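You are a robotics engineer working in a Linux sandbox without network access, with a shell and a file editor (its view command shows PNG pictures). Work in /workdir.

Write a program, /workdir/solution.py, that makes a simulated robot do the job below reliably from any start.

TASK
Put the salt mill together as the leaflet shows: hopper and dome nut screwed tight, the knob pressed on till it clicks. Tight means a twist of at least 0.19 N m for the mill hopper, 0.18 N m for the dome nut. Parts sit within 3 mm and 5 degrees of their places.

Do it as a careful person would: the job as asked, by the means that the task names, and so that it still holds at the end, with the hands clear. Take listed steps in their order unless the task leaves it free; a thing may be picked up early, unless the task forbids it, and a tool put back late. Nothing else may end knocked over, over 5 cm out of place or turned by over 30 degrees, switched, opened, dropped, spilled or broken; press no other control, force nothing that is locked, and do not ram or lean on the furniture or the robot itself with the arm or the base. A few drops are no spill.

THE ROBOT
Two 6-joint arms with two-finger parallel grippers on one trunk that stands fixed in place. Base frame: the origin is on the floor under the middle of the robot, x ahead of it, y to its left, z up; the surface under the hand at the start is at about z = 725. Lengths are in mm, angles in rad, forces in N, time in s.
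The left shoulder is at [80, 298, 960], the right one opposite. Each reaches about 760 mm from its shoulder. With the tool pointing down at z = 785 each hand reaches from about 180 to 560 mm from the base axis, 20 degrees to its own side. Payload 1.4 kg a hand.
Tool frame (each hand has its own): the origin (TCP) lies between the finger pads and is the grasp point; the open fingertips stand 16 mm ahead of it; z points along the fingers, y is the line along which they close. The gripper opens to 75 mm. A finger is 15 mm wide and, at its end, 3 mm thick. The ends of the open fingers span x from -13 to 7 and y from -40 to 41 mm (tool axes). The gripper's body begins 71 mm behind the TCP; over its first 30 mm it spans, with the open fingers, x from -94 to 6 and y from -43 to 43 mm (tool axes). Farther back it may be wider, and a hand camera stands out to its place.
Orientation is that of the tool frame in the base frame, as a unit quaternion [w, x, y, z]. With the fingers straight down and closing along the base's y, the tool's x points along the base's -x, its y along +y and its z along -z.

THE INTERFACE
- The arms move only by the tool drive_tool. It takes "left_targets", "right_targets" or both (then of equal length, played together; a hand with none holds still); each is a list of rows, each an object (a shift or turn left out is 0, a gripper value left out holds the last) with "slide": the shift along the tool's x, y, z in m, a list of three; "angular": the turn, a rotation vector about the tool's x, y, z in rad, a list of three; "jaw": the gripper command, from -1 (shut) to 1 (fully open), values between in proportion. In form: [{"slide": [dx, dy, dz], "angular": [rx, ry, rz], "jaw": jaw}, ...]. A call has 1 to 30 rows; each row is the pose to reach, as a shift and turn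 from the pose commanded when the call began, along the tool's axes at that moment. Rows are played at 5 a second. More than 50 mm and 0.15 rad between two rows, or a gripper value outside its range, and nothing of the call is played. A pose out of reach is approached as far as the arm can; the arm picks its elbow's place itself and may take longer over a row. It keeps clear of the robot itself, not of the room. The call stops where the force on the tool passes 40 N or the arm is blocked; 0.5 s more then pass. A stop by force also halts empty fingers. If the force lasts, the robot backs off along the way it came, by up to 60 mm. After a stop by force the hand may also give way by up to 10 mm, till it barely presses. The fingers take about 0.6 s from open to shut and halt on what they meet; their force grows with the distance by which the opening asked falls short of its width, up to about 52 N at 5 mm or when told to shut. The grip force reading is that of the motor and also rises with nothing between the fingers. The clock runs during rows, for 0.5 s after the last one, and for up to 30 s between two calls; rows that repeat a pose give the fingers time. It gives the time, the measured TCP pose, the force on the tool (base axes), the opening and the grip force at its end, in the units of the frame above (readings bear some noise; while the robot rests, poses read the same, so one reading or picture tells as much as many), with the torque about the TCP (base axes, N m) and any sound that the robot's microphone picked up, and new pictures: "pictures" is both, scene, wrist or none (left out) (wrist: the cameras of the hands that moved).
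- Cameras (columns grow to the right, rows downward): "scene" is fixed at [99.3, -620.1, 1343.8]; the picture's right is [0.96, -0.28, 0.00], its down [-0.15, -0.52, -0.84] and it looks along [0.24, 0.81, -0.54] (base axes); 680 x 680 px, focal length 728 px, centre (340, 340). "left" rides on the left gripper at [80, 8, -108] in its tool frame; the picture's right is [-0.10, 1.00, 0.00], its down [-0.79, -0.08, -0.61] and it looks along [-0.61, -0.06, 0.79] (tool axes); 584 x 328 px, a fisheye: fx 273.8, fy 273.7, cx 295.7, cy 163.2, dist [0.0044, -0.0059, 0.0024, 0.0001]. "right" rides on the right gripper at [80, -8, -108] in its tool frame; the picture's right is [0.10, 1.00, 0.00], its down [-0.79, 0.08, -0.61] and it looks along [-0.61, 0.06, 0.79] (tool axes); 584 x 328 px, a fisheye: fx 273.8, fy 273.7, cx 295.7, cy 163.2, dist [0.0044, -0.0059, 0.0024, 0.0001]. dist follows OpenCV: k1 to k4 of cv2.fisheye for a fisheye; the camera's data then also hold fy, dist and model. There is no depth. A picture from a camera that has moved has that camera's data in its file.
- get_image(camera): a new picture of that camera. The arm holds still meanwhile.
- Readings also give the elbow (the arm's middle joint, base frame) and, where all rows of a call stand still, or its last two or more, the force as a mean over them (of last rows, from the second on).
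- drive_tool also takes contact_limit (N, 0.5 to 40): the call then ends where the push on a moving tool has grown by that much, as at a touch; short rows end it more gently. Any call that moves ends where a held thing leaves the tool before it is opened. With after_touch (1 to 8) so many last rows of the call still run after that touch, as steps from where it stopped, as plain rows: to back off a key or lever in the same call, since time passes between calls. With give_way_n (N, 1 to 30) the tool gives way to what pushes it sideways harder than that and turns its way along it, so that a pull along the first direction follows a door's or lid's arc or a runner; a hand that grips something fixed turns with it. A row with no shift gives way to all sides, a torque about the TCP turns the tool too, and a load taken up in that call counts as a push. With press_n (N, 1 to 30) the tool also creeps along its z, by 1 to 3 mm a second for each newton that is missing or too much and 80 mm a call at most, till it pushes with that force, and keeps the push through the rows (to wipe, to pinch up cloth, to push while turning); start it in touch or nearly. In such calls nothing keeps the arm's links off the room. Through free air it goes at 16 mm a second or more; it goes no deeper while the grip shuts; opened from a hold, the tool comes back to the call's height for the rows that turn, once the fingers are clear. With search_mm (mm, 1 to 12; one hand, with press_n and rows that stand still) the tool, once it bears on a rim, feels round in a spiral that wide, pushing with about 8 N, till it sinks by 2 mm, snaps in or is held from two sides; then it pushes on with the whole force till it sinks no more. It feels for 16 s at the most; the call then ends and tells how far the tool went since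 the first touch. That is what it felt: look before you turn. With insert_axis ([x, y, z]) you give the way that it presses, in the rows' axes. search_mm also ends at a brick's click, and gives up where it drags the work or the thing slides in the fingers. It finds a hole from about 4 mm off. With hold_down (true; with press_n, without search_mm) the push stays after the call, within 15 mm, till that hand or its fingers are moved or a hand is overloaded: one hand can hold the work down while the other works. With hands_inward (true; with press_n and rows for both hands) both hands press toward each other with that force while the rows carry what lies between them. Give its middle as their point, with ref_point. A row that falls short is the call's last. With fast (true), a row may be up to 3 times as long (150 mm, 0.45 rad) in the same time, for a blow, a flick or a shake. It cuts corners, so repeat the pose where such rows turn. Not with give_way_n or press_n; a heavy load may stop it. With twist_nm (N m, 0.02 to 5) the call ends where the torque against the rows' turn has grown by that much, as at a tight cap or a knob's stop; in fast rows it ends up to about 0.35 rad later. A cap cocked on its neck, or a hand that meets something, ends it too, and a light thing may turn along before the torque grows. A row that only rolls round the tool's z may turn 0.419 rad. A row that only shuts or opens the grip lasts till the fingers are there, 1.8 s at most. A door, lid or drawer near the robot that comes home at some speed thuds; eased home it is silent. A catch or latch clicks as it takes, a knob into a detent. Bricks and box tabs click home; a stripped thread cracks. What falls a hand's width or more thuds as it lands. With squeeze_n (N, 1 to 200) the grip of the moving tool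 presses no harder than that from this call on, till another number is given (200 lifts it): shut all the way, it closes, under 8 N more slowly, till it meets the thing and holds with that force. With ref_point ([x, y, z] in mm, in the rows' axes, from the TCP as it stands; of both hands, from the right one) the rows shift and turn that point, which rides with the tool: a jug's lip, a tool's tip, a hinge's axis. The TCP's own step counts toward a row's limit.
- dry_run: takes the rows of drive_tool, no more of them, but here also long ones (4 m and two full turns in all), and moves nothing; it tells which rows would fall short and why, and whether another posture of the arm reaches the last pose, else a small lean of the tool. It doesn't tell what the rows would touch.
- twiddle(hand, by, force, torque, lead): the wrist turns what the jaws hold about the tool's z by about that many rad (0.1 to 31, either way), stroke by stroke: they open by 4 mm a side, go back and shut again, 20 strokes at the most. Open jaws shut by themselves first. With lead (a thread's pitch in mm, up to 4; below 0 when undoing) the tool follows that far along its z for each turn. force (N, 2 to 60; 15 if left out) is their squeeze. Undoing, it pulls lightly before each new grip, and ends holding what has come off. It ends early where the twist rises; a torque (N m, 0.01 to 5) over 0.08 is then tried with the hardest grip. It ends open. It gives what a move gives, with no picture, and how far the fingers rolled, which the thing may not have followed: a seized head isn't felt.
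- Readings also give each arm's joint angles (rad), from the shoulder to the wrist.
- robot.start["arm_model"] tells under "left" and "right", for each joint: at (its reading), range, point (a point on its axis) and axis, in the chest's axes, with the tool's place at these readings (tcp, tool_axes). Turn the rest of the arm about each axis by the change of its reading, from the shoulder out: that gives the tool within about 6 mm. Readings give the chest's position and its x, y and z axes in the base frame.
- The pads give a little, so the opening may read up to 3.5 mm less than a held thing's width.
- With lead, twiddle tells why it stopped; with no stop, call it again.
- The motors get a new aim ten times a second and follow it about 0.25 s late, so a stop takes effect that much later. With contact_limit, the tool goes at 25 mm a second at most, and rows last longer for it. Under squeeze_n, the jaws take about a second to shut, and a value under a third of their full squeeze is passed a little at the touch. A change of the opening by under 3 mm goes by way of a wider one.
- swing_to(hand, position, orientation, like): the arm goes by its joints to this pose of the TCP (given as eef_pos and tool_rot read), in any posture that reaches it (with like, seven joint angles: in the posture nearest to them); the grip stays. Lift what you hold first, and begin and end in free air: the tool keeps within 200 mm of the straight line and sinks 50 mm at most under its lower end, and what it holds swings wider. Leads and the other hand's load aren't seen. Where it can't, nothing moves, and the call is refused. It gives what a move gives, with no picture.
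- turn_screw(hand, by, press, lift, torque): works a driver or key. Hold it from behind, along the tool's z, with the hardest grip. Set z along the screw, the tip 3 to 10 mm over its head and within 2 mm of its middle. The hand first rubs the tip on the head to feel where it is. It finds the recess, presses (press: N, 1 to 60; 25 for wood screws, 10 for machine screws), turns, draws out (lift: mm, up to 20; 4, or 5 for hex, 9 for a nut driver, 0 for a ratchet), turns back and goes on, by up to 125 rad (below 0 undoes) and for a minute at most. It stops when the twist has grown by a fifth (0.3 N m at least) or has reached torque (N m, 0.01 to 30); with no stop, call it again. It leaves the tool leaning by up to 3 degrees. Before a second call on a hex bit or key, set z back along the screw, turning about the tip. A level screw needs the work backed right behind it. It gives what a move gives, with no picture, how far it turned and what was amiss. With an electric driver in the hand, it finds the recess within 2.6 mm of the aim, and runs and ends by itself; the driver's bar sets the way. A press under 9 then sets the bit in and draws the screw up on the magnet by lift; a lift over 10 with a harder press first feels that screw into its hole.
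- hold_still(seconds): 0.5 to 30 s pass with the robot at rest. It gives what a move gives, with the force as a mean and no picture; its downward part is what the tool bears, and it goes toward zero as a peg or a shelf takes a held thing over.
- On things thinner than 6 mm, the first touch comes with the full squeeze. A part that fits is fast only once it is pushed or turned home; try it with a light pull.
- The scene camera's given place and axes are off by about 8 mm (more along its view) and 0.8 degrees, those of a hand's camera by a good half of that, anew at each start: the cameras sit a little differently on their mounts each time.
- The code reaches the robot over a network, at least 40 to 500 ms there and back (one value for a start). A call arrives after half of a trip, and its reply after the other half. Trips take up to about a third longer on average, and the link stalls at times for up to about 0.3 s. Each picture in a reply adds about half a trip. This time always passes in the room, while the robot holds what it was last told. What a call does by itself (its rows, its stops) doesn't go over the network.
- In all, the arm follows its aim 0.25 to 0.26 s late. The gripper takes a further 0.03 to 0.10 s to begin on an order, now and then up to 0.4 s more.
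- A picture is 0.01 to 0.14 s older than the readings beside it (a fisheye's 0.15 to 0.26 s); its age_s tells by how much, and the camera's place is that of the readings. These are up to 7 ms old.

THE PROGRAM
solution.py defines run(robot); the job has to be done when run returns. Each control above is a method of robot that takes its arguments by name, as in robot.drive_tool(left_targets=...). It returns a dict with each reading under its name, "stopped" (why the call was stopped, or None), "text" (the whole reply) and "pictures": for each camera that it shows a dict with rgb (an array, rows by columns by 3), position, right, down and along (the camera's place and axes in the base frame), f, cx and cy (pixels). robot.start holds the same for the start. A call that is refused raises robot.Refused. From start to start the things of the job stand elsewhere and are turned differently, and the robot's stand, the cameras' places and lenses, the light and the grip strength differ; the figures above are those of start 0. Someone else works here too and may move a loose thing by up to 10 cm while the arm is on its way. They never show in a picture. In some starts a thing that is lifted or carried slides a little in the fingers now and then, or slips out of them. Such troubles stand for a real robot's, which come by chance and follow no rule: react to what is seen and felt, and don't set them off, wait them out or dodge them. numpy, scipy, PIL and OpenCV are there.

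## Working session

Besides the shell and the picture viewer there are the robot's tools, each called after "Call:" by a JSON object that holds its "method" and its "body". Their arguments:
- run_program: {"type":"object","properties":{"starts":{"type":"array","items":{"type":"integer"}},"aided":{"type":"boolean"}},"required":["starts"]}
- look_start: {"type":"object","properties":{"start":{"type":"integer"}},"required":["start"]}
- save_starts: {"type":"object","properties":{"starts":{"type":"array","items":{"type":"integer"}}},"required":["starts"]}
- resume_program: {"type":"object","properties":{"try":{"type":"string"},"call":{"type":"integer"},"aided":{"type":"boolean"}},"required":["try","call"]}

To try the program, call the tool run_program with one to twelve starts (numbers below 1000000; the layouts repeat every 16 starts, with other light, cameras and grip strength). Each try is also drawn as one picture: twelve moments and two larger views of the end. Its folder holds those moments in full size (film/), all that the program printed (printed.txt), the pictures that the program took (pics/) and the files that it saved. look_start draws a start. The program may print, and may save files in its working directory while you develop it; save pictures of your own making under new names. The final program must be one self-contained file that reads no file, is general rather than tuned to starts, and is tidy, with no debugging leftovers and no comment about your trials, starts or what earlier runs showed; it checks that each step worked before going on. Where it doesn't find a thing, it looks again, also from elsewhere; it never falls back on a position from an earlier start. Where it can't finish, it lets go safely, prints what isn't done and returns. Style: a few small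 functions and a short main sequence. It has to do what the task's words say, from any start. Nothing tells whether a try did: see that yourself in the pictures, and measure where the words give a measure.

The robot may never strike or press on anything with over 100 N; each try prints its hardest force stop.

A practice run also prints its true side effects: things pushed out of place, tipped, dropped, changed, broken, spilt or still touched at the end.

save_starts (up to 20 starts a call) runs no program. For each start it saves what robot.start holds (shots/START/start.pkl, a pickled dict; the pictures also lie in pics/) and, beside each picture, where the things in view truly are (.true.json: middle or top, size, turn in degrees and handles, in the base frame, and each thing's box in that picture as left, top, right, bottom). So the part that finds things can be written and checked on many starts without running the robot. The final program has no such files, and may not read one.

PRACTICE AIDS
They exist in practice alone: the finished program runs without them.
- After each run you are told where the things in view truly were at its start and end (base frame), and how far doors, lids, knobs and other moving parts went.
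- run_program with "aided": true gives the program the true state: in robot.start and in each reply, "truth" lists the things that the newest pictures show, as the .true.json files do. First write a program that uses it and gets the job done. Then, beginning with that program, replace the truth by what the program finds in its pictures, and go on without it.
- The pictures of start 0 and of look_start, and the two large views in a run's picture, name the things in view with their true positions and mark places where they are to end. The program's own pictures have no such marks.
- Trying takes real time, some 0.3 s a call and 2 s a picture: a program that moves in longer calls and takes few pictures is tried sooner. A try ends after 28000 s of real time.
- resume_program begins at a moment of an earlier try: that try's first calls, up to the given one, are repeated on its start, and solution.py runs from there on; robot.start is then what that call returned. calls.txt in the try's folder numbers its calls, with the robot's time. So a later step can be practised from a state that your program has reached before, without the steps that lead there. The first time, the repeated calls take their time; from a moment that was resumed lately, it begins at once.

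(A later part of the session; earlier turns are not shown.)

```bash
cd /workdir && cat src/h_steps.py src/i_main.py
```

```text
# ---------------------------------------------------------------- putting the mill together

# For each stacked part, heights of its foot over the base's: where it can catch on the way down, and where it sits.
Fit = namedtuple("Fit", "ledges seat")
FITS = {
    "burr ring": Fit((82,), 72),
    "spindle": Fit((82, 72), 62),
    "hopper": Fit((82.5,), 78),
    "lid": Fit((183, 171, 150, 127), 121),
    "collar": Fit((183, 171), 150),
    "crank": Fit((183, 171), 159),
    "dome nut": Fit((182.7,), 177),
    "knob": Fit((177,), 164),
}
HOVER = 4.5
SEARCH = [np.zeros(3)] * 3 + [radius * turn(2, radius + np.radians(angle))[0]
                              for radius in (0.7, 1.5, 1.0, 2.2) for angle in (0, 180, 60, 240, 120, 300)]

# Places for the camera that looks on: its distance, bearing and slope to the work, and its hand's heading and pitch.
VIEWPOINTS = list(product((185, 215, 250, 290), range(-110, 111, 15), (0.2, 0.45), (-42, -28, 28, 42), (15, 32, 50)))

# For each screwed part: the height at which the fingers turn it and their light squeeze, the degrees of a row when it runs free
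# and of a step when it is tightened, its turns, the share of the torque at which it bears, the degrees that make it tight
# when it turns with nearly the full torque, and its final seat.
Thread = namedtuple("Thread", "height squeeze row step turns snug further seat")
THREADS = {"hopper": Thread(114, 8, 6, 2, 2.3, 0.3, 18, 72), "dome nut": Thread(177, 13, 7.5, 4, 6.7, 0.45, 150, 171)}
TIGHT_AT_WRIST, TIGHT_AT_CRANK = 0.4, 0.25

DRAWER_HOME, DRAWER_REAR, ASKEW = frame((-5.6, 0, 11.5)), np.array([39.0, 0, 0]), -0.14
CORRIDOR = Shape(box((-175, -58), (-52, 52), (0, 100)), box((-240, -175), (-40, 40), (28, 100)))
ELBOW_ROOM = Shape(box((-95, 80), (-85, 85), (0, 100)))
MILL_WEIGHT, CRANK_LENGTH, CRANK_HEADING = 11.0, 70, -np.pi / 2


def is_tight(thread, shares):
    """Tells from the shares of the torque, step by step, if a part is tight."""
    return max(shares) >= 1 or thread.step * sum(share > 0.78 for share in shares) >= thread.further


class Assembly(Hands):
    """The steps of the leaflet."""

    def on_base(self, pose):
        return inverse(self.poses["base"]) @ pose

    def height_of(self, pose):
        return pose[2, 3] - self.poses["base"][2, 3]

    def swung(self, pose, angle):
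        """A pose turned about the mill's axis."""
        return self.poses["base"] @ upright((0, 0, 0), angle) @ self.on_base(pose)

    def watch(self, arm, hands, point):
        """Puts the other camera where it sees a point from the side, clear of arm with its hand at any of hands."""
        watcher, options = arm.other, []
        busy = np.vstack([balls_of(arm.frames(arm.joints_at(hand)), arm.opening + 16) for hand in hands])
        for away, bearing, rise, aside, pitch in VIEWPOINTS:
            pose = tool((0, 0, 0), bearing + aside, pitch)
            eye = point + turn(2, np.radians(bearing)) @ [-away, 0, away * rise]
            pose[:3, 3] = eye - apply(pose, camera_mount(watcher.side)[:3, 3])
            sight = (point - eye) @ (pose @ camera_mount(watcher.side))[:3, :3]
            across = abs(np.sin(np.radians(bearing - tool_angles(hands[0])[0])))
            if -0.45 < sight[1] / sight[2] < (0.25 if abs(aside) > 30 else 0.0):
                options.append((np.hypot(1, rise) * away / (across + 0.05), eye, pose))
        for _, eye, pose in sorted(options, key=lambda option: option[0]):
            if (slack(watcher.joints_at(pose)) > 0.12 and self.clearance(watcher, [pose], 0, self.things(), busy)[0] > 15
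                    and distance_to(hand_shapes(hands[0], arm.opening), np.linspace(eye, point, 20)[:-5]).min() > 0):
                if self.way_to(watcher, pose, watcher.opening):
                    self.travel(watcher, pose, 0)
                    return [watcher]
        return []

    def locate_mill(self, views):
        """Measures the mill in the first view that shows it, and brings the other views into line with that."""
        self.set_mill(self.poses["base"])
        steady = [name for name in self.built if name not in ("crank", "knob")]
        first = next((view for view, (shift, spin, least) in product(views, ((2, 0.015, 0.33), (5, 0.06, 0.22)))
                      if self.measure(steady, [view], shift, 0.7, spin=spin, along=self.built, least=least)), None)
        if not first:
            raise Trouble("the mill is not where it stood")
        mill = [(SHAPES[name], self.poses[name]) for name in steady]
        for view in views[views.index(first) + 1:]:
            motion, quality = fit(mill, [view], np.r_[2, 2, 2, 0, 0, 0], self.loads(), self.poses["base"][:3, 3])
            self.note("watcher", [], motion[:3, 3], quality, view.support)
            if quality > 0.2:
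                view.pose = inverse(motion) @ view.pose

    def set_crank(self, yaw):
        self.built["crank"] = upright(FITS["crank"].seat * UP, yaw)
        if "knob" in self.built:
            self.built["knob"] = self.built["crank"] @ frame((CRANK_LENGTH, 0, FITS["knob"].seat - FITS["crank"].seat))
        self.poses.update({name: self.poses["base"] @ self.built[name] for name in ("crank", "knob") if name in self.built})

    def locate_crank(self, views):
        """Finds the crank on the mill, beginning at the heading that it had; returns its heading from the base's."""
        names, before = [name for name in ("crank", "knob") if name in self.built], heading(self.built["crank"])
        for offset in sorted(np.radians(np.arange(-180, 180, 7.5)), key=abs):
            self.set_crank(before + offset)
            if self.measure(names, views, 0.7, 0.7, 0.012, 0.06, least=0.42 if offset else 0.35):
                self.built.update({name: self.on_base(self.poses[name]) for name in names})
                return heading(self.built["crank"])
        self.set_crank(before)
        raise Trouble("the crank is not seen on the mill")

    # The drawer and the base

    def insert_drawer(self):
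        """Slides the drawer half-way in, trying one side of the bay and then the other."""
        self.clear([(CORRIDOR, self.poses["base"])], ("base", "drawer"))
        base = self.poses["base"]
        arm, _ = self.fetch("drawer", [base @ frame((-62, 0, 0))], 45)
        rear = lambda x, y, z, yaw=0: base @ upright((x, y, z), yaw) @ frame(-DRAWER_REAR) @ inverse(arm.grip)
        self.travel(arm, rear(-70, 0, 50))
        for side in (-1, 1, -1, 1):
            arm.go(rear(-62, -3.5 * side, 22, ASKEW * side), 6)
            self.check_down(arm, 35)
            self.sight_in(arm, [arm])
            self.set_mill(base)
            arm.settle(rear(-54.5, -3.5 * side, 11.3, ASKEW * side), apply(arm.grip, DRAWER_REAR), 1.3, 2, 5)
            arm.dip(self.drawer_rear(arm)[2] - 9.5)
            self.check_down(arm, 19)
            if self.enter_bay(arm, rear, side):
                self.let_go(arm, 45)
                self.built["drawer"] = frame((self.on_base(self.poses["drawer"])[0, 3], 0, DRAWER_HOME[2, 3]))
                return
        raise Trouble("the drawer does not enter its bay")

    def drawer_rear(self, arm):
        return apply(self.on_base(arm.part), DRAWER_REAR)

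    def check_down(self, arm, height):
        self.note("down", ["drawer"], self.drawer_rear(arm))
        if self.drawer_rear(arm)[2] > height:
            arm.rise(30)
            raise Trouble("something is in the drawer's way")

    def enter_bay(self, arm, rear, side):
        """Held askew, the drawer enters with one corner, is pressed to that side and is guided by it. Tells if it went in."""
        askew, inward, depth = ASKEW * side, side * self.poses["base"][:3, 1], lambda: self.drawer_rear(arm)[0]
        level = np.clip(self.drawer_rear(arm)[2], 10.5, 14) + 0.8
        for height in (level, level - 2.5, level + 1.5):
            arm.go(rear(-36, -3.5 * side, height, askew), 2)
            self.note("rear", ["drawer"], side, self.drawer_rear(arm))
            if depth() > -45:
                break
        arm.go(rear(depth() - 0.5, 1.5 * side, level, askew), 1.5, force=2.5 * inward)
        self.note("rear", ["drawer"], side, self.drawer_rear(arm))
        arm.go(rear(-26, 0, level, 0.8 * askew), 2, force=1.5 * inward)
        self.note("rear", ["drawer"], side, self.drawer_rear(arm))
        for height in (level, level + 2):
            if -37 < depth() < -24:
                arm.go(rear(-16, 0, height), 2)
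                self.note("rear", ["drawer"], side, self.drawer_rear(arm))
        if depth() > -30:
            return True
        arm.go(rear(-64, 0, level), 5)
        return False

    def drawer_gaps(self, arm):
        """How far the drawer stands out, by sight: the likeliest gap, and the least one that also fits."""
        views = [self.look(arm)]
        self.set_mill(self.poses["base"])
        if not self.measure(["base"], views, 2, 0.5, spin=0.02, along=self.built):
            raise Trouble("the mill is not where it stood")
        found = []
        for gap in range(0, 73, 6):
            pose = self.poses["base"] @ DRAWER_HOME @ frame((-gap, 0, 0), turn(1, -0.05 * (gap > 40)))
            motion, quality = fit([(SHAPES["drawer"], pose)], views, np.r_[2, 0.5, 0.8, 0, 0.002 + gap / 2000, 0.01],
                                  self.things("drawer"), pose[:3, 3], pose[:3, :3])
            found.append((quality, DRAWER_HOME[0, 3] - self.on_base(motion @ pose)[0, 3]))
        best, likeliest = max(found)
        self.built["drawer"] = DRAWER_HOME @ frame((-likeliest, 0, 0))
        self.set_mill(self.poses["base"])
        self.note("drawer", ["drawer"], views, np.eye(4), best)
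        self.note("gap", ["drawer"], np.round(sorted(found)[-4:], 2) / [1, 100])
        if best < 0.35:
            raise Trouble("the drawer is not seen in its bay")
        return likeliest, min(gap for quality, gap in found if quality > best - 0.12)

    def shut_drawer(self):
        """Pushes the drawer with a fingertip on either side of its knob, till it is felt and seen to be home."""
        behind = lambda gap, up=0: (self.poses["base"] @ DRAWER_HOME @ tool((-48 - gap, 0, 20 + up), 0, 48 - 0.28 * max(gap, 0) - up / 4)
                                    @ frame(-FINGERTIP))
        gap, felt_home = DRAWER_HOME[0, 3] - self.built["drawer"][0, 3], self.built["drawer"] is DRAWER_HOME
        arm = max(self.arms.values(), key=lambda arm: slack(arm.joints_at(behind(0))))
        self.park(arm.other)
        for _ in range(4):
            self.travel(arm, behind(gap + 15, 42), 44)
            gap, least = self.drawer_gaps(arm)
            if felt_home and least < 4.5:
                self.built["drawer"] = DRAWER_HOME
                return self.set_mill(self.poses["base"])
            arm.go(behind(gap + 12), 10)
            arm.go(behind(5), 5)
            arm.go(behind(-3), 2, force=self.poses["base"][:3, 0] * 1.5)
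            stalled = (inverse(self.poses["base"]) @ (arm.pose - behind(0)) @ np.r_[FINGERTIP, 1])[:3]
            gap = max(0, -5.5 - stalled[0])
            felt_home = gap < 4 and np.abs(stalled).max() < 14
            self.note("pushed", ["drawer"], stalled)
            self.built["drawer"] = DRAWER_HOME @ frame((-gap, 0, 0))
            self.set_mill(self.poses["base"])
            arm.go(behind(gap + 16), 6)
        raise Trouble("the drawer does not go home")

    def draw_near(self):
        """Slides the base, with most of its weight on the hand, to where both arms can work above it."""
        start, options = self.poses["base"], []
        for x, y in product(min(self.origin[0] - 40, 455) - np.array([0, 15]), range(-30, 46, 15)):
            way = [upright(spot) for spot in np.linspace(start[:3, 3], (x, y, TABLE), 6)]
            zone = [(ELBOW_ROOM, pose) for pose in way[1:]]
            names = self.standing_in(zone, self.built)
            options.append((len(names) + 50 * ("spindle rest" in names) + abs(y - 15) / 30 + np.linalg.norm(way[-1] - start) / 100, zone))
        zone = min(options, key=lambda option: option[0])[1]
        self.clear(zone, [*self.built, "spindle rest", "spindle"])
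        goal = zone[-1][1]
        choice = self.choose("base", self.poses["base"], [goal])
        self.pick("base", choice)
        arm, hand, lead = choice.arm, choice.arm.pose, np.zeros(3)
        for share in (0.25, 0.5, 0.75, 1):
            arm.drive([arm.readings_at(hand) + arm.lead(arm.q, share * MILL_WEIGHT * UP)] * 2)
        for _ in range(3):
            arm.go(moved(goal, lead) @ inverse(arm.grip), 6, force=MILL_WEIGHT * UP)
            miss = (goal - arm.part)[:3, 3] * [1, 1, 0]
            self.note("slid", ["base"], miss, np.hypot(*arm.part[:2, 2]), arm.part[2, 3])
            lead = np.clip(lead + miss, -30, 30)
            if np.linalg.norm(miss) < 8:
                break
        rest = arm.readings_at(upright((*arm.part[:2, 3], TABLE), heading(arm.part)) @ inverse(arm.grip))
        arm.drive(list(np.linspace(arm.aim, rest, 9)[1:]) + [rest])
        self.let_go(arm, 45)
        self.locate_mill([self.look(arm)])
        if np.linalg.norm((self.poses["base"] - goal)[:3, 3]) > 25:
            raise Trouble("the base does not slide")

    # Stacking parts on the axis

    def place(self, name, height):
        """Where a part's foot is in line with its place, at a height over the base's foot."""
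        anchor = self.poses["base"] if "spindle" not in self.built or name == "hopper" else self.poses["spindle"]
        start = apply(self.poses["crank"], (CRANK_LENGTH, 0, 15)) if name == "knob" else anchor[:3, 3]
        return start + anchor[:3, 2] * (self.poses["base"][2, 3] + height - start[2])

    def sight_in(self, arm, eyes):
        """Measures the mill, its spindle and the held part in new pictures."""
        views = [self.look(eye) for eye in eyes]
        self.locate_mill(views)
        if arm.held == "knob":
            self.locate_crank(views)
        elif "hopper" in self.built:
            self.measure(["spindle"], views, 0.4, 0.3, 0.012 if "lid" in self.built else 0.004, along=list(self.built)[6:])
        if not grips(arm, arm.hold) or not self.measure_grip(arm, views):
            raise Trouble(f"the {arm.held} is not seen in the hand")

    def offer(self, name, yaws=ANY, sweep=(0,), leans=(0,)):
        """Fetches a part and holds it over its place; returns the arm, the hand's pose by height, and the arms that look on."""
        ledges, seat = FITS[name]
        over = 20 + max(self.height_of(self.poses[part]) + SHAPES[part].high[2] for part in self.built)
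        arm, goal = self.fetch(name, spun(upright(self.place(name, seat), heading(self.poses["base"])), yaws), over - seat,
                               [(ELBOW_ROOM, self.poses["base"])], sweep)
        hand = lambda height, yaw=sweep[0]: upright(self.place(name, height), heading(goal) + np.radians(yaw)) @ inverse(arm.grip)
        self.travel(arm, hand(over))
        hands = [tipped(hand(height, yaw), self.place(name, height), lean * arm.pose[:3, 1])
                 for height, yaw, lean in product((over, ledges[0], seat), sweep, leans)]
< truncated lines 266-332 >
...ble(f"the {arm.held} has gone down beside its place")
        return self.height_of(arm.part) < min(seat + 6, (seat + ledges[-1]) / 2)

    def stack(self, name, yaws=ANY, sweep=(0,)):
        """Puts a part on the mill's axis, with one of the headings yaws; one that must be turned to fit is swept to and fro."""
        arm, hand, eyes = self.offer(name, yaws, sweep)
        for _ in range(3):
            self.pass_ledges(arm, hand, eyes, sweep)
            self.lower(arm, FITS[name].seat)
            if self.seated(arm, eyes):
                return self.leave(arm, eyes)
            arm.dip(-HOVER / 2)
        raise Trouble(f"the {name} does not go down")

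    def insert_spindle(self):
        """The cone is tucked into the burr ring with its rim aslant, is righted there, and is rocked till its peg drops in."""
        arm, hand, eyes = self.offer("spindle", leans=(0, 0.2, -0.2))
        (rim, peg), seat = FITS["spindle"]
        for count in range(5):
            ahead = turn(2, np.radians(tool_angles(hand(rim))[0]) + np.pi * (count % 2))[:, 0]

            def aslant(height, lean, shift=0, bearing=0):
                pivot = self.place("spindle", height + rim - peg)
                return moved(tipped(hand(height), pivot, lean * turn(2, bearing) @ np.cross(UP, ahead)), shift * ahead)

            arm.go(aslant(rim + 22, 0.2), 6)
            arm.settle(aslant(rim, 0.2, -2.5), apply(arm.grip, (rim - peg) * UP), 2, 2.5, HOVER + 12, 5)
            self.sight_in(arm, eyes)
            arm.settle(aslant(rim, 0.2, -2.5), apply(arm.grip, (rim - peg) * UP), 0.7, 2, HOVER + 3)
            self.note("over", ["spindle"], rim, (inverse(self.poses["base"]) @ arm.part @ [0, 0, 10, 1])[:3], ahead)
            arm.dip(self.height_of(arm.part) - rim + 5)
            self.note("dipped", ["spindle"], (inverse(self.poses["base"]) @ arm.part @ [0, 0, 10, 1])[:3])
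            arm.follow([aslant(rim - 4 - step / 2, 0.2, step / 2 - 2) for step in range(7)], force=ahead - UP)
            self.note("slid", ["spindle"], (inverse(self.poses["base"]) @ arm.part @ [0, 0, 10, 1])[:3])
            arm.follow([aslant(rim - 7 - 5 * share, 0.2 * (1 - share), 1 - share) for share in np.linspace(0, 1, 12)], force=ahead / 2)
            self.note("righted", ["spindle"], (inverse(self.poses["base"]) @ arm.part @ [0, 0, 10, 1])[:3])
            if self.height_of(arm.part) < rim - 5:
                self.lower(arm, seat)
                if self.height_of(arm.part) > seat + 4:
                    arm.follow([aslant(peg - 6, 0.06, 0, bearing) for bearing in np.linspace(0, 12, 28)] + [hand(peg - 6)] * 2)
                    self.note("rocked", ["spindle"], (inverse(self.poses["base"]) @ arm.part @ [0, 0, 10, 1])[:3])
                    self.lower(arm, seat)
                if self.seated(arm, eyes):
                    return self.leave(arm, eyes)
            arm.rise(rim + 12 - self.height_of(arm.part), 3)
        raise Trouble("the spindle does not go down")

    # Screwing

    def strokes(self, name, helper):
        """An arm, its poses round a part on the mill's axis by heading, and the first and last heading of a stroke."""
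        options, offsets = [], np.arange(-70, 71, 5)
        on_axis = lambda rise: apply(self.poses["base"], (THREADS[name].height + rise) * UP)
        theirs = helper and balls_of(helper.frames(helper.joints), 0)
        for arm, pitch in product([arm for arm in self.arms.values() if arm is not helper], (15, 20, 25, 30)):
            hand = lambda yaw, rise=0, pitch=pitch: tool(on_axis(rise), yaw, pitch + rise / 5) @ frame(-FINGERTIP)
            ahead = np.degrees(np.arctan2(*(self.poses["base"][:3, 3] - shoulder(arm.side))[1::-1]))
            poses = [hand(ahead + offset) for offset in offsets]
            free = self.clearance(arm, poses, GRIPS[name].width + 16, self.things(name, "crank", "spindle"), theirs) > 0
            free &= [slack(arm.joints_at(pose)) > 0.05 for pose in poses]
            span = [np.abs(offsets)[~free & (sign * offsets >= 0)].min(initial=75) - 5 for sign in (-1, 1)]
            options.append((sum(span) - 2 * pitch - 99 * (min(span) < 10), arm, hand, ahead + span[1], ahead - span[0]))
        _, arm, hand, first, last = max(options, key=lambda option: option[0])
        if first - last < 30:
            raise Trouble(f"there is no room to turn the {name}")
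        return arm, hand, first, last

    def tighten(self, name, arm, start, span, tightness, shares):
        """Turns a part on in small steps with the hardest grip, and adds the share of the torque at each to shares."""
        arm.settle(start, FINGERTIP, 1.2, 2, tries=6)
        arm.jaws(0, squeeze_n=200)
        hand, thread, angle = arm.pose, THREADS[name], 0
        holds = grips(arm, GRIPS[name]) and (hand - start)[2, 3] > -4
        while holds and angle < span and not is_tight(thread, shares) and (angle < 6 * thread.step or shares[-1] > thread.snug):
            angle += thread.step
            arm.follow([self.swung(hand, np.radians(part - angle)) for part in (thread.step / 2, 0)], rest=0)
            shares.append(tightness(arm))
            self.note("torque", [name, "spindle", "base"], shares[-1], arm.twist())
        return angle

    def screw(self, name, tightness, helper=None):
        """Runs a part down its thread with light strokes, then tightens it. tightness gives the share of the torque wanted."""
        thread, opening = THREADS[name], GRIPS[name].width + 16
        arm, hand, first, last = self.strokes(name, helper)
        self.note("strokes", [name], first, last, tool_angles(hand(0)), SIGN[arm.side])
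        if not helper:
            self.park(arm.other)
        middle, span = (first + last) / 2, min(first - last, 25 * thread.step)
        arc = lambda start, end, step, rise: [hand(yaw, rise) for yaw in np.linspace(start, end, int(abs(end - start) / step) + 2)[1:]]
        self.travel(arm, hand(middle, 38), opening)
        self.locate_mill([self.look(arm)])
        arm.go(hand(middle), 6)
        turned, shares, firm = 0, [0], False
        while not is_tight(thread, shares) and turned < 360 * (thread.turns + 2):
            arm.follow(arc(tool_angles(arm.pose)[0], middle + span / 2 if firm else first, 7.5, 1), opening, rest=0)
            if firm:
                angle = self.tighten(name, arm, hand(middle + span / 2), span, tightness, shares)
                turned, firm = turned + max(angle, 15), not angle or shares[-1] > thread.snug
                self.ease(arm, opening)
                continue
            arm.settle(hand(first), FINGERTIP, 2.5, 3, tries=2)
            try:
                arm.follow(arc(first, last, thread.row, 0), 0, -UP, 0, squeeze_n=thread.squeeze, twist_nm=0.2)
            except Trouble:
                firm = True
            turned += max(first - tool_angles(arm.pose)[0], 15)
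            firm = firm or turned > 360 * thread.turns or (helper and tightness(arm) > thread.snug)
            self.note("stroke", [name, "spindle", "crank"], turned / 360, arm.opening, tightness(arm), (arm.pose - hand(last))[:3, 3])
        arm.follow(arc(tool_angles(arm.pose)[0], middle, 7.5, 1) + between(hand(middle), hand(middle, 38), 10), opening)
        if not is_tight(thread, shares):
            raise Trouble(f"the {name} does not get tight")
        self.check_screwed(name, arm)

    def check_screwed(self, name, arm):
        """Makes sure that a tight part has gone all the way down."""
        self.built[name] = frame(THREADS[name].seat * UP)
        views = [self.look(arm)]
        self.locate_mill(views)
        if self.measure([name], views, 0.6, 2, 0.01) and self.height_of(self.poses[name]) > THREADS[name].seat + 4:
            raise Trouble(f"the {name} is stuck above its seat")

    def screw_hopper(self):
        self.screw("hopper", lambda arm: arm.twist() / TIGHT_AT_WRIST)

    def screw_nut(self):
        """The spindle would turn with the nut, so the right hand's shut fingers stand in the crank's way and feel the torque."""
        helper = self.arms["right"]
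        stop = lambda back, up=0: self.poses["base"] @ tool((8, -55, 161 + up), 74, 79) @ frame(-FINGERTIP - (0, 0, back))
        self.park(helper.other)
        self.travel(helper, stop(36, 15), 0)
        self.locate_mill([self.look(helper)])
        helper.go(stop(36), 8)
        helper.go(stop(0), 5)
        helper.settle(stop(0), FINGERTIP, 1.5, 2, tries=4)
        helper.drive([helper.q] * 2)

        def tightness(arm):
            force = STIFFNESS[4] * (helper.aim - helper.q + FRICTION)[4] / (LINKS[6] + FINGERTIP)[2]
            return force * (CRANK_LENGTH - 8) / TIGHT_AT_CRANK + 1.4 * max(0, arm.twist() - TIGHT_AT_WRIST)

        self.screw("dome nut", tightness, helper)
        helper.go(stop(40) @ frame((0, 12, 0)), 6)
        self.set_crank(np.radians(-85))
        views = [self.look(helper.other)]
        self.locate_mill(views)
        self.locate_crank(views)

    # The knob

    def press_knob(self):
        """Sets the knob on the crank's pin and presses no harder than it needs to click."""
        arm, hand, eyes = self.offer("knob")
        arm.heard = ""
        self.pass_ledges(arm, hand, eyes)
        self.lower(arm, FITS["knob"].seat)
        rest = arm.readings_at(arm.pose)
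        for force in range(4, 29, 3):
            self.note("press", ["knob", "crank", "lid"], force, self.height_of(arm.part))
            if "snap" in arm.heard or "click" in arm.heard:
                self.built["knob"] = self.on_base(arm.part)
                return self.swing_crank(arm)
            if self.height_of(arm.part) < FITS["knob"].seat - 14:
                break
            lead = arm.lead(rest, -force * UP)
            arm.drive([rest + lead + np.clip(lead, -FRICTION, FRICTION)] * 2)
        raise Trouble("the knob does not click")

    def swing_crank(self, arm):
        """With the knob in the hand, brings the crank level and toward the heading that the leaflet shows; then lets go."""
        knob = self.on_base(arm.part)
        yaw = np.arctan2(knob[1, 3], knob[0, 3])
        angle = np.clip(wrap(CRANK_HEADING - yaw), -0.5, 0.5)
        self.set_crank(yaw)
        level = moved(arm.pose, (self.poses["knob"] - arm.part)[:3, 3])
        arm.follow([self.swung(level, part) for part in np.linspace(0, angle, int(abs(angle) / 0.04) + 2)])
        arm.settle(self.swung(level, angle), arm.grip[:3, 3], 1.5, 2.5, tries=3)
        self.note("swung", ["knob", "crank", "spindle", "lid"], angle)
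        self.let_go(arm, 40)
        self.set_crank(yaw + angle)

    def aim_crank(self):
        """Makes sure that the knob is on and that the crank points as in the leaflet."""
        for _ in range(9):
            miss = wrap(CRANK_HEADING - heading(self.built["crank"]))
            choice = self.choose("knob", self.poses["knob"], [self.swung(self.poses["knob"], np.clip(miss, -0.5, 0.5))])
            arm = min(self.arms.values(), key=lambda arm: np.linalg.norm((arm.pose - self.poses["knob"])[:3, 3]))
            if np.linalg.norm((arm.pose - self.poses["knob"])[:3, 3]) > 90 and choice.arm:
                arm = choice.arm
                self.park(arm.other)
                self.travel(arm, moved(self.poses["knob"] @ choice.grasp, 40 * UP), 50)
            views = [self.look(arm)]
            self.locate_mill(views)
            if abs(wrap(CRANK_HEADING - self.locate_crank(views))) < 0.055:
                return
            self.pick("knob", choice)
            self.swing_crank(choice.arm)
        raise Trouble("the crank does not point the right way")

    # Trouble

    def free_hands(self):
        """Lets go of the mill, and stands a part that is still held on the table; the spindle, which cannot stand, is kept."""
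        for arm in self.arms.values():
            arm.relax()
            if arm.held:
                arm.jaws(0)
                arm.held = arm.held if arm.opening > arm.hold.width / 4 else None
            if arm.held in self.built:
                self.let_go(arm, 40)
                self.set_mill(self.poses["base"])
            elif not arm.held and 5 < arm.opening < 70:
                self.ease(arm, arm.opening + 12)
                arm.rise(35)
        for arm in self.arms.values():
            part = arm.held and arm.part
            if arm.held and np.linalg.norm((part - self.poses["base"])[:2, 3]) < 20:
                arm.rise(max(0, 25 + 175 * ("spindle" in self.built) - self.height_of(part)), 3)
            if arm.held not in (None, "spindle"):
                self.park(arm.other)
                spots = self.free_spots(arm.held, part, [(ELBOW_ROOM, self.poses["base"]), (CORRIDOR, self.poses["base"])])
                self.put_down(arm, self.handiest(arm, sum(spots, [])))


# ---------------------------------------------------------------- the job

TRIES = 5
STEPS = (
    ("find the parts", Assembly.survey),
    ("put the drawer in", Assembly.insert_drawer),
    ("push the drawer home", Assembly.shut_drawer),
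    ("draw the base within reach", Assembly.draw_near),
    ("put the burr ring in", lambda job: job.stack("burr ring")),
    ("put the spindle in", Assembly.insert_spindle),
    ("put the hopper on", lambda job: job.stack("hopper")),
    ("screw the hopper tight", Assembly.screw_hopper),
    ("put the lid on", lambda job: job.stack("lid")),
    ("put the collar on", lambda job: job.stack("collar")),
    ("put the crank on", lambda job: job.stack("crank", range(-30, 121, 15), (24, 0, -24))),
    ("put the dome nut on", lambda job: job.stack("dome nut")),
    ("screw the dome nut tight", Assembly.screw_nut),
    ("press the knob on", Assembly.press_knob),
    ("point the crank as the leaflet shows", Assembly.aim_crank),
    ("see that the drawer has stayed home", Assembly.shut_drawer),
)


def attempt(robot, job, label, step):
    """Tries a step; after trouble it frees the hands, looks the table over and tries again. Tells if it was done."""
    for count in range(TRIES):
        try:
            job.mishaps = count
            if count and step is not Assembly.survey:
                job.free_hands()
                job.search()
            step(job)
            return True
        except (Trouble, robot.Refused) as trouble:
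            print(f"Trying to {label}: {trouble}")
    return False


def withdraw(robot, job):
    """Puts down what is held and takes both hands away from the work."""
    try:
        if any(arm.held for arm in job.arms.values()):
            job.free_hands()
        for arm in job.arms.values():
            job.park(arm)
    except (Trouble, robot.Refused) as trouble:
        print(f"Taking the hands away: {trouble}")


def run(robot):
    job, to_do = Assembly(robot), list(STEPS)
    while to_do and attempt(robot, job, *to_do[0]):
        to_do.pop(0)
    withdraw(robot, job)
    print("Not done: " + "; ".join(label for label, _ in to_do) if to_do else "The mill is put together.")
```

```bash
cd /workdir && cat src/f_bench.py; ls runs | tail -30
```

```text
# ---------------------------------------------------------------- the bench: where things are, and ways between them

# What stands around the work, from the foot of the mill's base: leaflet, shelf, bottles, end cap and the neighbouring tables.
BOTTLE = [(0, 0), (33, 0), (33, 125), (18, 165), (18, 208), (0, 208)]
SURROUNDINGS = Shape(Hull([(x, y, z) for x, z in ((86, 0), (170, 212), (280, 0)) for y in (-265, 245)]),
                     box((105, 600), (-310, 900), (278, 700)), box((75, 280), (303, 900), (0, 208)),
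                     *[Lathe(BOTTLE, frame((x, y, 0))) for x, y in product((-85, 20), (335, 435))],
                     box((-198, -142), (368, 412), (0, 22)), box((-190, 280), (490, 900), (0, 60)),
                     box((-260, 400), (-800, -288), (-50, 16)), box((-200, 400), (-800, -335), (0, 62)))
TRUNK = Shape(box((-150, 162), (-400, 400), (0, 845)), *[box((-50, 150), (y - 85, y + 85), (0, 1000)) for y in (-300, 300)])
TABLE_LOW, TABLE_HIGH = np.array([-235, -280]), np.array([85, 400])
YAWS = {"base": range(-24, 25, 4), "drawer": range(0, 360, 6), "crank": range(0, 360, 5), "spindle rest": range(0, 90, 6)}
FIRST_LOOKS = ((330, 260, 990, -45, 20, 15), (340, 150, 985, 20, 35, 0), (330, 30, 975, 0, 12, 10),
               (320, 60, 1040, -25, 30, 10), (330, 170, 965, -5, -5, 0))
CLOSER_LOOKS = ((-170, 170, 900, 0, 0, 0), (-180, 30, 890, -15, 5, 10), (-70, 60, 910, -35, 25, 0),
                (-120, 120, 880, 25, 40, -10), (-50, 190, 920, -10, 22, 15), (-110, 180, 900, -70, 15, 0))

# Balls (x, y, z, radius) that fill a finger and the rest of the hand, in the tool's frame.
FINGER_BALLS = np.array([(x, r, z, r) for z, r, xs in ((14.5, 1.7, (5.5, -2)), (6, 3, (4, -8)), (-4, 4, (3, -6, -15)),
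                         (-18, 6, (1, -12, -25)), (-35, 9.5, (-2, -20, -40)), (-50, 13, (-6, -30, -55, -80))) for x in xs])
HAND_BALLS = np.array([(x, y, -75, 20) for x in (-14, -44, -74) for y in (-27, 0, 27)] + [(-88, 0, -94, 20)]
                      + [(-44, 0, z, 33) for z in (-110, -140, -170)] + [(x, 0, -123, 11) for x in (5, 30, 55)]
                      + [(90, y, -120, 19) for y in (-9, 9)])
LINK_BALLS = [(3, (x, 0, z), 37) for x, z in ((-80, 74), (-50, 74), (-60, 35), (0, 0))] + [
    (2, (-60, 0, z), 40) for z in (50, 100, 150, 200)] + [(2, (0, 0, 0), 55)]

# Guesses for a part in the hand: how far it has slid, and the uncertainty of its shifts and turns.
STANDING = [(0, (1.5, 0.7, 0.3, 0.008, 0.005, 0.06))]
CARRIED = [(0, (1.5, 0.7, 1.5, 0.008, 0.03, 0.06))] + [(slip, (3, 0.7, 3, 0.02, 0.09, 0.06)) for slip in (0, -7, -14, 7)]


def mirrored(side, x, y, z, yaw, pitch, roll, origin=(0, 0)):
    """A pose given for the left hand, for either hand."""
    sign = -SIGN[side]
    return tool((origin[0] + x, origin[1] + sign * y, z), sign * yaw, pitch, sign * roll)


def balls_of(frames, opening):
    """An arm as balls, the fingers' first."""
    hand = np.vstack([(FINGER_BALLS + [0, opening / 2, 0, 0]) * [1, sign, 1, 1] for sign in (-1, 1)] + [HAND_BALLS])
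    return np.vstack([np.c_[apply(frames[6], hand[:, :3]), hand[:, 3]]]
                     + [np.r_[apply(frames[link], centre), radius] for link, centre, radius in LINK_BALLS])


def clearest(views, shape, pose):
    points = apply(pose, shape.inside)
    return sorted(views, key=lambda view: -view.sees(points).mean() / np.linalg.norm(view.pose[:3, 3] - pose[:3, 3]))[:6]


class Bench:
    """What the robot knows of the table, and its ways of looking and moving there."""

    def __init__(self, robot):
        self.arms = {side: Arm(robot, side) for side in SIGN}
        self.arms["left"].other, self.arms["right"].other = self.arms["right"], self.arms["left"]
        self.poses, self.room = {}, [(TRUNK, np.eye(4))]
        self.sight, self.origin, self.built = None, None, {"base": np.eye(4)}
        self.mishaps, self.chance = 0, np.random.default_rng(0)

    def things(self, *but):
        return [(SHAPES[name], pose) for name, pose in self.poses.items() if name not in but]

    def holder(self, name):
        return next((arm for arm in self.arms.values() if arm.held == name), None)

    def clearance(self, arm, poses, opening, things, theirs=None, load=None):
        """The room that the arm has at each pose of the hand."""
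        postures = [arm.frames(np.clip(arm.joints_at(pose), LOWEST - 0.1, HIGHEST + 0.1)) for pose in poses]
        balls = np.array([balls_of(frames, opening) for frames in postures])
        room = distance_to(things + self.room, balls[..., :3], 80)
        body = slice(2 * len(FINGER_BALLS), None)
        room[:, body] = np.minimum(room[:, body], balls[:, body, 2] - TABLE)
        if theirs is not None:
            room = np.minimum(room, (cdist(balls[..., :3].reshape(-1, 3), theirs[:, :3]) - theirs[:, 3] - 10).min(1).reshape(room.shape))
        room = (room - balls[..., 3]).min(1)
        if load is not None:
            carried = np.array([apply(frames[6], load) for frames in postures])
            room = np.minimum(room, distance_to(things + self.room, carried, 40).min(1) - 2)
        return room

    def way_to(self, arm, goal, opening):
        """The clearest of several ways up, over and down, or None. A load is best kept low and away from the table's edge."""
        load = apply(arm.grip, SHAPES[arm.held].inside) if arm.held else None
        start, ways = arm.pose, []
        theirs = balls_of(arm.other.frames(arm.other.joints), arm.other.opening)
        for rise, pull in product((0, 20, 45, 90, 150), (0, 90, -50)):
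            top = max(start[2, 3], goal[2, 3]) + rise
            corners = [start] + [moved(pose, (-pull, 0, top - pose[2, 3])) for pose in (start, goal)] + [goal]
            for way in [corners] + [[start, goal]] * (rise == pull == 0):
                poses = [pose for a, b in zip(way, way[1:]) for pose in between(a, b, 28)]
                room = self.clearance(arm, poses, opening, self.things(), theirs, load)
                cost = (np.maximum(28 - room, 0) ** 2 + 3).sum() + 600 * sum(max(0, -slack(arm.joints_at(pose))) for pose in poses)
                if arm.held:
                    feet = (np.array(poses) @ arm.grip)[:, :3, 3]
                    cost += (feet[:, 2] - TABLE).sum() / 4 + (np.maximum(self.origin + TABLE_LOW + 60 - feet[:, :2], 0) ** 2).sum() / 8
                if room.min() >= min(-3, room[0] - 3):
                    ways.append((cost, [start] + poses))
        return min(ways, key=lambda way: way[0], default=(0, None))[1]

    def travel(self, arm, goal, opening=None):
        """Moves the hand to goal, clear of all things."""
        for _ in range(2):
            way = self.way_to(arm, goal, max(opening or 0, arm.opening))
            if not way:
                raise Trouble("there is no free way")
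            arm.follow(way[1:-1] + between(*way[-2:], 10), opening, rest=2)
            if np.linalg.norm((arm.pose - goal)[:3, 3]) < 35:
                before = arm.readings_at(way[-2])
                return arm.learn_friction(before, np.sign(arm.q - before) * (np.abs(arm.q - before) > 0.012))
        raise Trouble(f"the {arm.side} hand does not get there")

    def park(self, arm):
        goal = mirrored(arm.side, 300, 350, 1020, 0, 10, 0)
        if np.linalg.norm(goal - arm.pose) > 40:
            self.travel(arm, goal)

    def look(self, arm):
        view = self.sight.locate(arm.picture())
        arm.errors, arm.play = self.sight.errors[arm.side], view.play
        return view

    def pictures_from(self, looks, origin=(0, 0)):
        """Pictures from both hands; after trouble their places shift a little."""
        views, origin = [], np.add(origin, bool(self.mishaps) * self.chance.uniform(-22, 22, 2))
        for arm in [arm for arm in self.arms.values() if not arm.held]:
            self.park(arm.other)
            for look in looks:
                poses = [moved(mirrored(arm.side, *look, origin), rise * UP) for rise in range(0, 121, 30)]
                self.travel(arm, poses[self.clearance(arm, poses, 75, self.things()).clip(max=20).argmax()], 75)
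                views.append(arm.picture())
        return views

    def calibrate(self, views):
        self.sight = Sight(views)
        for arm in self.arms.values():
            arm.errors = self.sight.errors[arm.side]

    def level(self, views):
        """Corrects the robot's stand so that the things found have their feet on the table."""
        feet = np.array([pose[:3, 3] for name, pose in self.poses.items() if name != "spindle"])
        middle = feet.mean(0)
        slope = np.linalg.lstsq(feet[:, :2] - middle[:2], feet[:, 2] - middle[2], rcond=None)[0]
        change = frame((*middle[:2], TABLE), rot([-slope[1], slope[0], 0])) @ frame(-middle)
        self.poses = {name: upright(apply(change, pose[:3, 3]), heading(pose)) for name, pose in self.poses.items()}
        self.sight.points = apply(change, self.sight.points)
        for item in views + list(self.arms.values()):
            item.stand = change @ item.stand
        for view in views:
            view.place(self.sight.errors[view.side])

    def find_base(self, views):
        self.calibrate(views)
        if not self.find("base", Plan(views, (300, -200), (720, 300))):
            raise Trouble("the base was not found")
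        self.level(views)

    def survey(self):
        """Calibrates both arms by sight, and finds the base and then all other things."""
        self.poses, self.room = {}, self.room[:1]
        views = self.pictures_from(FIRST_LOOKS)
        self.find_base(views)
        self.origin = self.poses["base"][:2, 3]
        self.room.append((SURROUNDINGS, frame((*self.origin, TABLE))))
        views += self.pictures_from(CLOSER_LOOKS, self.origin)
        self.find_base(views)
        self.find_loose(views)
        self.level(views)

    def find_loose(self, views):
        """Finds the things on the table anew; one that is not clearly seen elsewhere is taken to be where it was."""
        before = self.poses
        self.poses = {name: pose for name, pose in before.items() if name in self.built or pose[2, 3] > TABLE + 40}
        plan = Plan(views, self.origin + TABLE_LOW, self.origin + TABLE_HIGH)
        for name in [name for name in SHAPES if name not in self.poses and not self.holder(name)]:
            if not self.find(name, plan, 0.65 if name in before else 0.45) and name in before:
                self.poses[name] = before[name]

    def search(self):
        """Looks over the table again, for the mill and the loose things."""
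        views = [self.sight.locate(view) for view in self.pictures_from(CLOSER_LOOKS, self.origin)]
        if not self.measure(["base"], clearest(views, SHAPES["base"], self.poses["base"]), least=0.3):
            self.poses = {"base": self.poses["base"]}
            self.find("base", Plan(views, self.poses["base"][:2, 3] - 130, self.poses["base"][:2, 3] + 130))
        self.set_mill(self.poses["base"])
        self.find_loose(views)

    def set_mill(self, base):
        """Notes that the base, with all that is built on it, stands on the table there."""
        base = upright((*base[:2, 3], TABLE), heading(base))
        self.poses.update({name: base @ pose for name, pose in self.built.items()})

    def find(self, name, plan, least=0.45):
        """Seeks a thing in a plan of the table, by its edges and its colour."""
        shape, others, found = SHAPES[name], self.things(name), []
        if name == "spindle":
            candidates = [(0.5, moved(pose, 6 * UP)) for other, pose in self.poses.items() if other == "spindle rest"]
        else:
            candidates = [(score, pose) for score, pose in plan.candidates(shape, spun(np.eye(4), YAWS.get(name, [0])), 24)
                          if distance_to(others, apply(pose, shape.inside), -99).min() > 0
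                          and distance_to(self.room, apply(pose, shape.inside)).min() > -3]
        for score, pose in candidates[:6]:
            if found and max(merit for merit, _ in found) > 0.6 and score < 0.6 * candidates[0][0]:
                break
            views = clearest(plan.views, shape, pose)
            motion, quality = fit([(shape, pose)], views, np.r_[2, 2, 2, 0, 0, 0.04 * (name in YAWS)], others, pose[:3, 3])
            found.append((quality + score / 2 - plan.discolour(shape, motion @ pose, views), motion @ pose))
        score, pose = max(found, key=lambda pair: pair[0], default=(0, None))
        self.note("found", [name], [merit for merit, _ in found] or 0, pose[:3, 3] if found else 0)
        if score > least:
            self.poses[name] = pose
        return score > least

    def measure(self, names, views, shift=3.0, height=1.2, lean=0.0, spin=0.05, along=(), least=0.2):
        """Corrects the pose of things, as one body, from views; things named in along go with them. Tells if they are there."""
        spread = np.r_[shift, shift, height, lean, lean, spin * (names[0] in YAWS)]
        motion, quality = fit([(SHAPES[name], self.poses[name]) for name in names], views, spread,
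                              self.things(*names) + self.loads(), self.poses[names[0]][:3, 3])
        self.note("measure", names, views, motion, quality)
        if quality > least:
            self.poses.update({name: motion @ self.poses[name] for name in {*names, *along}})
        return quality > least

    def in_clear_sight(self, view, name):
        """Tells if a view shows a thing with neither other things nor the other arm before it."""
        arm, points = self.arms[view.side].other, apply(self.poses[name], SHAPES[name].inside[:40])
        balls, lines = balls_of(arm.frames(arm.joints), arm.opening), np.linspace(view.pose[:3, 3], points, 50)
        clear = (np.linalg.norm(lines[:, :, None] - balls[:, :3], axis=3) > balls[:, 3] + 15).all(2)
        clear &= distance_to(self.things(name), lines) > 0
        return (view.sees(points) & clear.all(0)).mean() > 0.85

    def check_loose(self, views, names):
        """Makes sure that those of the named things that the views show still stand where they were."""
        for name in names:
            pose, spread = self.poses[name], np.r_[2, 2, 1, 0, 0, 0.03 * (name in YAWS)]
            qualities = [fit([(SHAPES[name], pose)], [view], spread, self.things(name), pose[:3, 3])[1]
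                         for view in views if self.in_clear_sight(view, name)]
            self.note("check", [name], qualities or [-1])
            if max(qualities, default=1) < 0.35:
                raise Trouble(f"the {name} is not where it was seen")

    def loads(self):
        """The parts that are held, and the hands that hold them."""
        return [thing for arm in self.arms.values() if arm.held
                for thing in [(SHAPES[arm.held], arm.part)] + hand_shapes(arm.pose, arm.opening + 2)]

    def measure_grip(self, arm, views, guesses=CARRIED):
        """Corrects the pose of the held part in the hand, by the first guess that fits well or else the best; tells if it is there."""
        hand, fits, shiny = views[0].hand, [], arm.held == "spindle"
        for slip, spread in guesses:
            start = moved(hand @ arm.squared(), slip * UP)
            spread = np.array(spread) * [1, *[0.4 if shiny else 1] * 3, 1, arm.held in YAWS]
            motion, quality = fit([(SHAPES[arm.held], start)], views, spread, self.things() + self.loads()[1:],
                                  apply(hand, (0, 0, 10)), turn(2, np.radians(tool_angles(hand)[0])))
            fits.append((quality - (0.07 if shiny else 0.04) * bool(fits) - abs(slip) / 700, motion @ start))
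            if quality > 0.6:
                break
        quality, pose = max(fits, key=lambda pair: pair[0])
        self.note("grip", [arm.held], views, pose @ inverse(hand @ arm.grip), quality)
        if quality > 0.15:
            arm.grip = inverse(hand) @ pose
        if quality > 0.55 and not shiny:
            arm.middle += 0.25 * (apply(arm.grip, arm.hold.point)[1] - arm.middle)
        return quality > 0.15
028_start95
028_start96
028_start97
028_start98
028_start99
029_start94
030_start104
030_start105
030_start106
030_start107
030_start108
030_start109
030_start110
030_start111
030_start112
030_start113
030_start114
030_start115
032_start115
032_start116
032_start117
032_start118
032_start119
032_start120
032_start121
032_start122
032_start123
032_start124
032_start125
032_start126
```

```bash
cd /workdir && cat src/d_arm.py && cat runs/032_start116/printed.txt | tail -30
```

```text
# ---------------------------------------------------------------- moving a soft arm

STIFFNESS = np.array([80.0, 80, 80, 40, 10, 10])
FRICTION = np.array([0.004, 0.022, 0.013, 0.013, 0.0105, 0.0115])
SCATTER = np.array([0.002, 0.005, 0.005, 0.005, 0.003, 0.003])
BACKLASH = np.array([0.0027, 0.001, 0.0, 0.0005, 0.0023, 0.0015])
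FINGERTIP = np.array([1.5, 0, 16])


class Trouble(Exception):
    """A step did not go as planned; it may be tried again."""


def between(start, end, step):
    """Poses on the straight way from start to end."""
    a, b = tool_angles(start), tool_angles(end)
    count = int(max(np.linalg.norm(end[:3, 3] - start[:3, 3]) / step, np.linalg.norm(b - a) / 5)) + 1
    return [tool(row[:3], *row[3:]) for row in np.linspace(np.r_[start[:3, 3], a], np.r_[end[:3, 3], b], count + 1)[1:]]


class Arm:
    """One arm. Poses are true ones; q are the motors' readings and aim is their command."""

    def __init__(self, robot, side):
        self.robot, self.side = robot, side
        self.stand, self.errors, self.play, self.lag = np.eye(4), USUAL_ERRORS, np.zeros(6), np.zeros(6)
        self.q, self.sag, self.friction = np.zeros(6), np.zeros(6), FRICTION
        self.held, self.hold, self.grip, self.middle = None, None, None, 0.8
        self.other, self.heard, self.aim_known = None, "", False
        self.read(robot.start)
        self.relax()

    def read(self, reply):
        q = joints_read(self.side, reply)
        self.lag = np.clip(self.lag - (q - self.q), -BACKLASH, BACKLASH)
        self.play = self.play * np.exp(-4 * np.abs(q - self.q).max())
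        self.q, self.opening = q, reply[f"{self.side}_grip_width"]
        self.heard += str(reply.get("heard", ""))

    def relax(self):
        """Commands the pose in which the arm stands, which ends any push and makes the command known; else it is done later."""
        self.aim = allowed(self.side, self.q)
        pose = chain(self.side, self.aim)[6]
        quaternion = np.roll(Rotation.from_matrix(pose[:3, :3]).as_quat(), 1)
        try:
            self.read(self.robot.swing_to(hand=self.side, position=pose[:3, 3].tolist(), orientation=quaternion.tolist()))
            self.aim_known = True
        except self.robot.Refused:
            self.aim_known = False

    @property
    def joints(self):
        return true_joints(self.side, self.q + self.lag, self.errors) + self.play

    @property
    def pose(self):
        return self.frames(self.joints)[6]

    @property
    def part(self):
        return self.pose @ self.grip

    def squared(self):
        """The held part's pose in the hand, set square and midway between the pads."""
        point, axis = apply(self.grip, self.hold.point), self.grip[:3, 2]
        return frame((point[0], self.middle, point[2]), rot(np.cross(axis, axis * [1, 0, 1]))) @ frame(-point) @ self.grip

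    def frames(self, joints):
        return self.stand @ chain(self.side, joints)

    def joints_at(self, pose):
        return joints_for(self.side, inverse(self.stand) @ pose)

    def readings_at(self, pose):
        joints = self.joints_at(pose)
        q = joints - (self.joints - self.q)
        return q + joints - self.play - true_joints(self.side, q + self.lag, self.errors)

    def lead(self, q, force, torque=(0, 0, 0)):
        """By how much the command must lead the joints for the hand to exert a force (N) and torque (N m)."""
        frames = self.frames(q + self.joints - self.q)
        return jacobian(self.side, frames, frames[6, :3, 3]).T @ np.r_[np.array(force) / 1000, torque] / STIFFNESS

    def drive(self, aims, opening=None, **options):
        """Plays joint commands as rows."""
        jaw = {} if opening is None else {"jaw": float(np.clip(opening / 37.5 - 1, -1, 1))}
        while len(aims):
            aims, back = self.smoothed(aims), inverse(chain(self.side, self.aim)[6])
            steps = [back @ chain(self.side, aim)[6] for aim in aims[:30]]
            rows = [{"slide": (step[:3, 3] / 1000).tolist(), "angular": rotvec(step[:3, :3]).tolist(), **jaw} for step in steps]
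            reply = self.robot.drive_tool(**{f"{self.side}_targets": rows}, **options)
            self.aim, aims = aims[len(rows) - 1], aims[30:]
            self.read(reply)
            self.other.read(reply)
            if reply["stopped"] or "out of reach" in reply["text"] or not self.aim_known:
                self.relax()
            if reply["stopped"]:
                self.other.aim = self.other.q
                raise Trouble(reply["stopped"])

    def aims_for(self, poses):
        """Commands that lead each joint through poses by its friction."""
        aims, expected = [self.aim], self.q
        for q in map(self.readings_at, poses):
            way = np.sign(q - expected) * (np.abs(q - expected) > 0.002)
            kept = expected + self.sag + np.clip(aims[-1] - expected - self.sag, -self.friction, self.friction)
            aims.append(np.where(way, q + self.sag + way * (self.friction + BACKLASH) + np.abs(way) * self.lag, kept))
            expected = np.where(way, q, expected)
        return aims[1:]

    def smoothed(self, aims):
        """Puts in commands between those that are too far apart for a row."""
        rows, rest = [self.aim], [allowed(self.side, aim) for aim in aims]
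        while rest:
            step = inverse(chain(self.side, rows[-1])[6]) @ chain(self.side, rest[0])[6]
            if np.linalg.norm(step[:3, 3]) > 48 or np.linalg.norm(rotvec(step[:3, :3])) > 0.145:
                rest.insert(0, (rows[-1] + rest[0]) / 2)
            else:
                rows.append(rest.pop(0))
        return rows[1:]

    def follow(self, poses, opening=None, force=(0, 0, 0), rest=1, **options):
        """Moves through poses, with a push if one is given; the fingers go to the opening first."""
        aims = [aim + self.lead(aim, force) for aim in self.aims_for(poses)]
        self.drive([self.aim] * (opening is not None) + aims + aims[-1:] * rest, opening, **options)

    def go(self, pose, step=25, **how):
        self.follow(between(self.pose, pose, step), **how)

    def rise(self, height, step=10):
        self.go(moved(self.pose, height * UP), step)

    def jaws(self, opening, **options):
        self.drive([self.aim] * 2, opening, **options)

    def nudge(self, change, brace=0):
        """Turns some joints a little; the others rest in the middle of their friction."""
        way = np.sign(change)
        self.drive([self.q + self.sag + brace + change + way * (self.friction + BACKLASH) + np.abs(way) * self.lag] * 2)

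    def dip(self, depth):
        """Lowers the hand by the shoulder alone, which keeps it in line better than all joints together."""
        self.nudge(np.eye(6)[1] * depth / np.hypot(*(self.pose[:3, 3] - shoulder(self.side))[:2]), -0.003 * np.eye(6)[2])

    def settle(self, goal, point, tolerance=0.5, height=1.5, gap=0, tries=12):
        """Brings a point of the hand to where the goal has it, or to a dip of gap above that, by the fewest joints."""
        for _ in range(tries):
            frames = self.frames(self.joints)
            slopes = jacobian(self.side, frames, apply(frames[6], point))
            miss = np.r_[apply(goal, point) - apply(frames[6], point), rotvec(goal[:3, :3] @ frames[6, :3, :3].T)]
            weights = np.diag(1 / np.r_[tolerance, tolerance, height, 0.022, 0.022, 0.035])
            weights[:2, 2] = -bool(gap) * slopes[:2, 1] / slopes[2, 1] / tolerance
            slopes, miss = weights @ slopes, weights @ (miss + gap * slopes[:, 1] / slopes[2, 1])
            if np.hypot(*miss[:2]) < 1 and np.abs(miss).max() < 1:
                return
            changes = [np.linalg.pinv(slopes * used) @ miss * used for used in np.array(list(product((0, 1), repeat=6)))[1:]]
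            cost = lambda change: ((miss - slopes @ change) ** 2).sum() + 0.1 * ((slopes * SCATTER * (change != 0)) ** 2).sum()
            change, before = min(changes, key=cost), self.q
            self.nudge(change)
            self.learn_friction(before, np.sign(change))

    def learn_friction(self, before, way):
        """After a free move from the joint angles before, notes how much lead each joint has needed."""
        surplus = way * (self.aim - self.q - self.sag) - np.abs(way) * self.friction
        surplus = np.where(way * (self.q - before) > 0.002, surplus, np.maximum(surplus, 0.005) * np.abs(way)).clip(-0.012, 0.012)
        self.sag = np.clip(self.sag + 0.18 * way * surplus, -0.8 * FRICTION, 0.8 * FRICTION)
        self.friction = np.clip(self.friction + 0.18 * surplus, 0.6 * FRICTION, 1.5 * FRICTION)

    def twist(self):
        """The clockwise torque (N m) that the wrist's springs put on what the fingertips hold."""
        frames = self.frames(self.joints)
        share = np.linalg.solve(jacobian(self.side, frames, apply(frames[6], FINGERTIP)), -np.eye(6)[5])
        return (share * STIFFNESS * (self.aim - self.q - np.sign(share) * FRICTION))[4:].sum()

    def picture(self):
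        picture = self.robot.get_image(camera=self.side)["pictures"][self.side]
        return View(self.side, picture, self.q + self.lag, self.opening, self.stand)
Trying to draw the base within reach: the fingers missed the collar
Trying to put the lid on: stopped in row 7 (left hand): the held thing left the tool; the commanded pose is now the measured one
Trying to put the collar on: the fingers missed the collar
Trying to put the collar on: the fingers missed the collar
Trying to put the collar on: the collar is out of reach
Trying to put the collar on: the collar is out of reach
Trying to put the collar on: the collar is out of reach
Not done: put the collar on; put the crank on; put the dome nut on; screw the dome nut tight; press the knob on; point the crank as the leaflet shows; see that the drawer has stayed home
```

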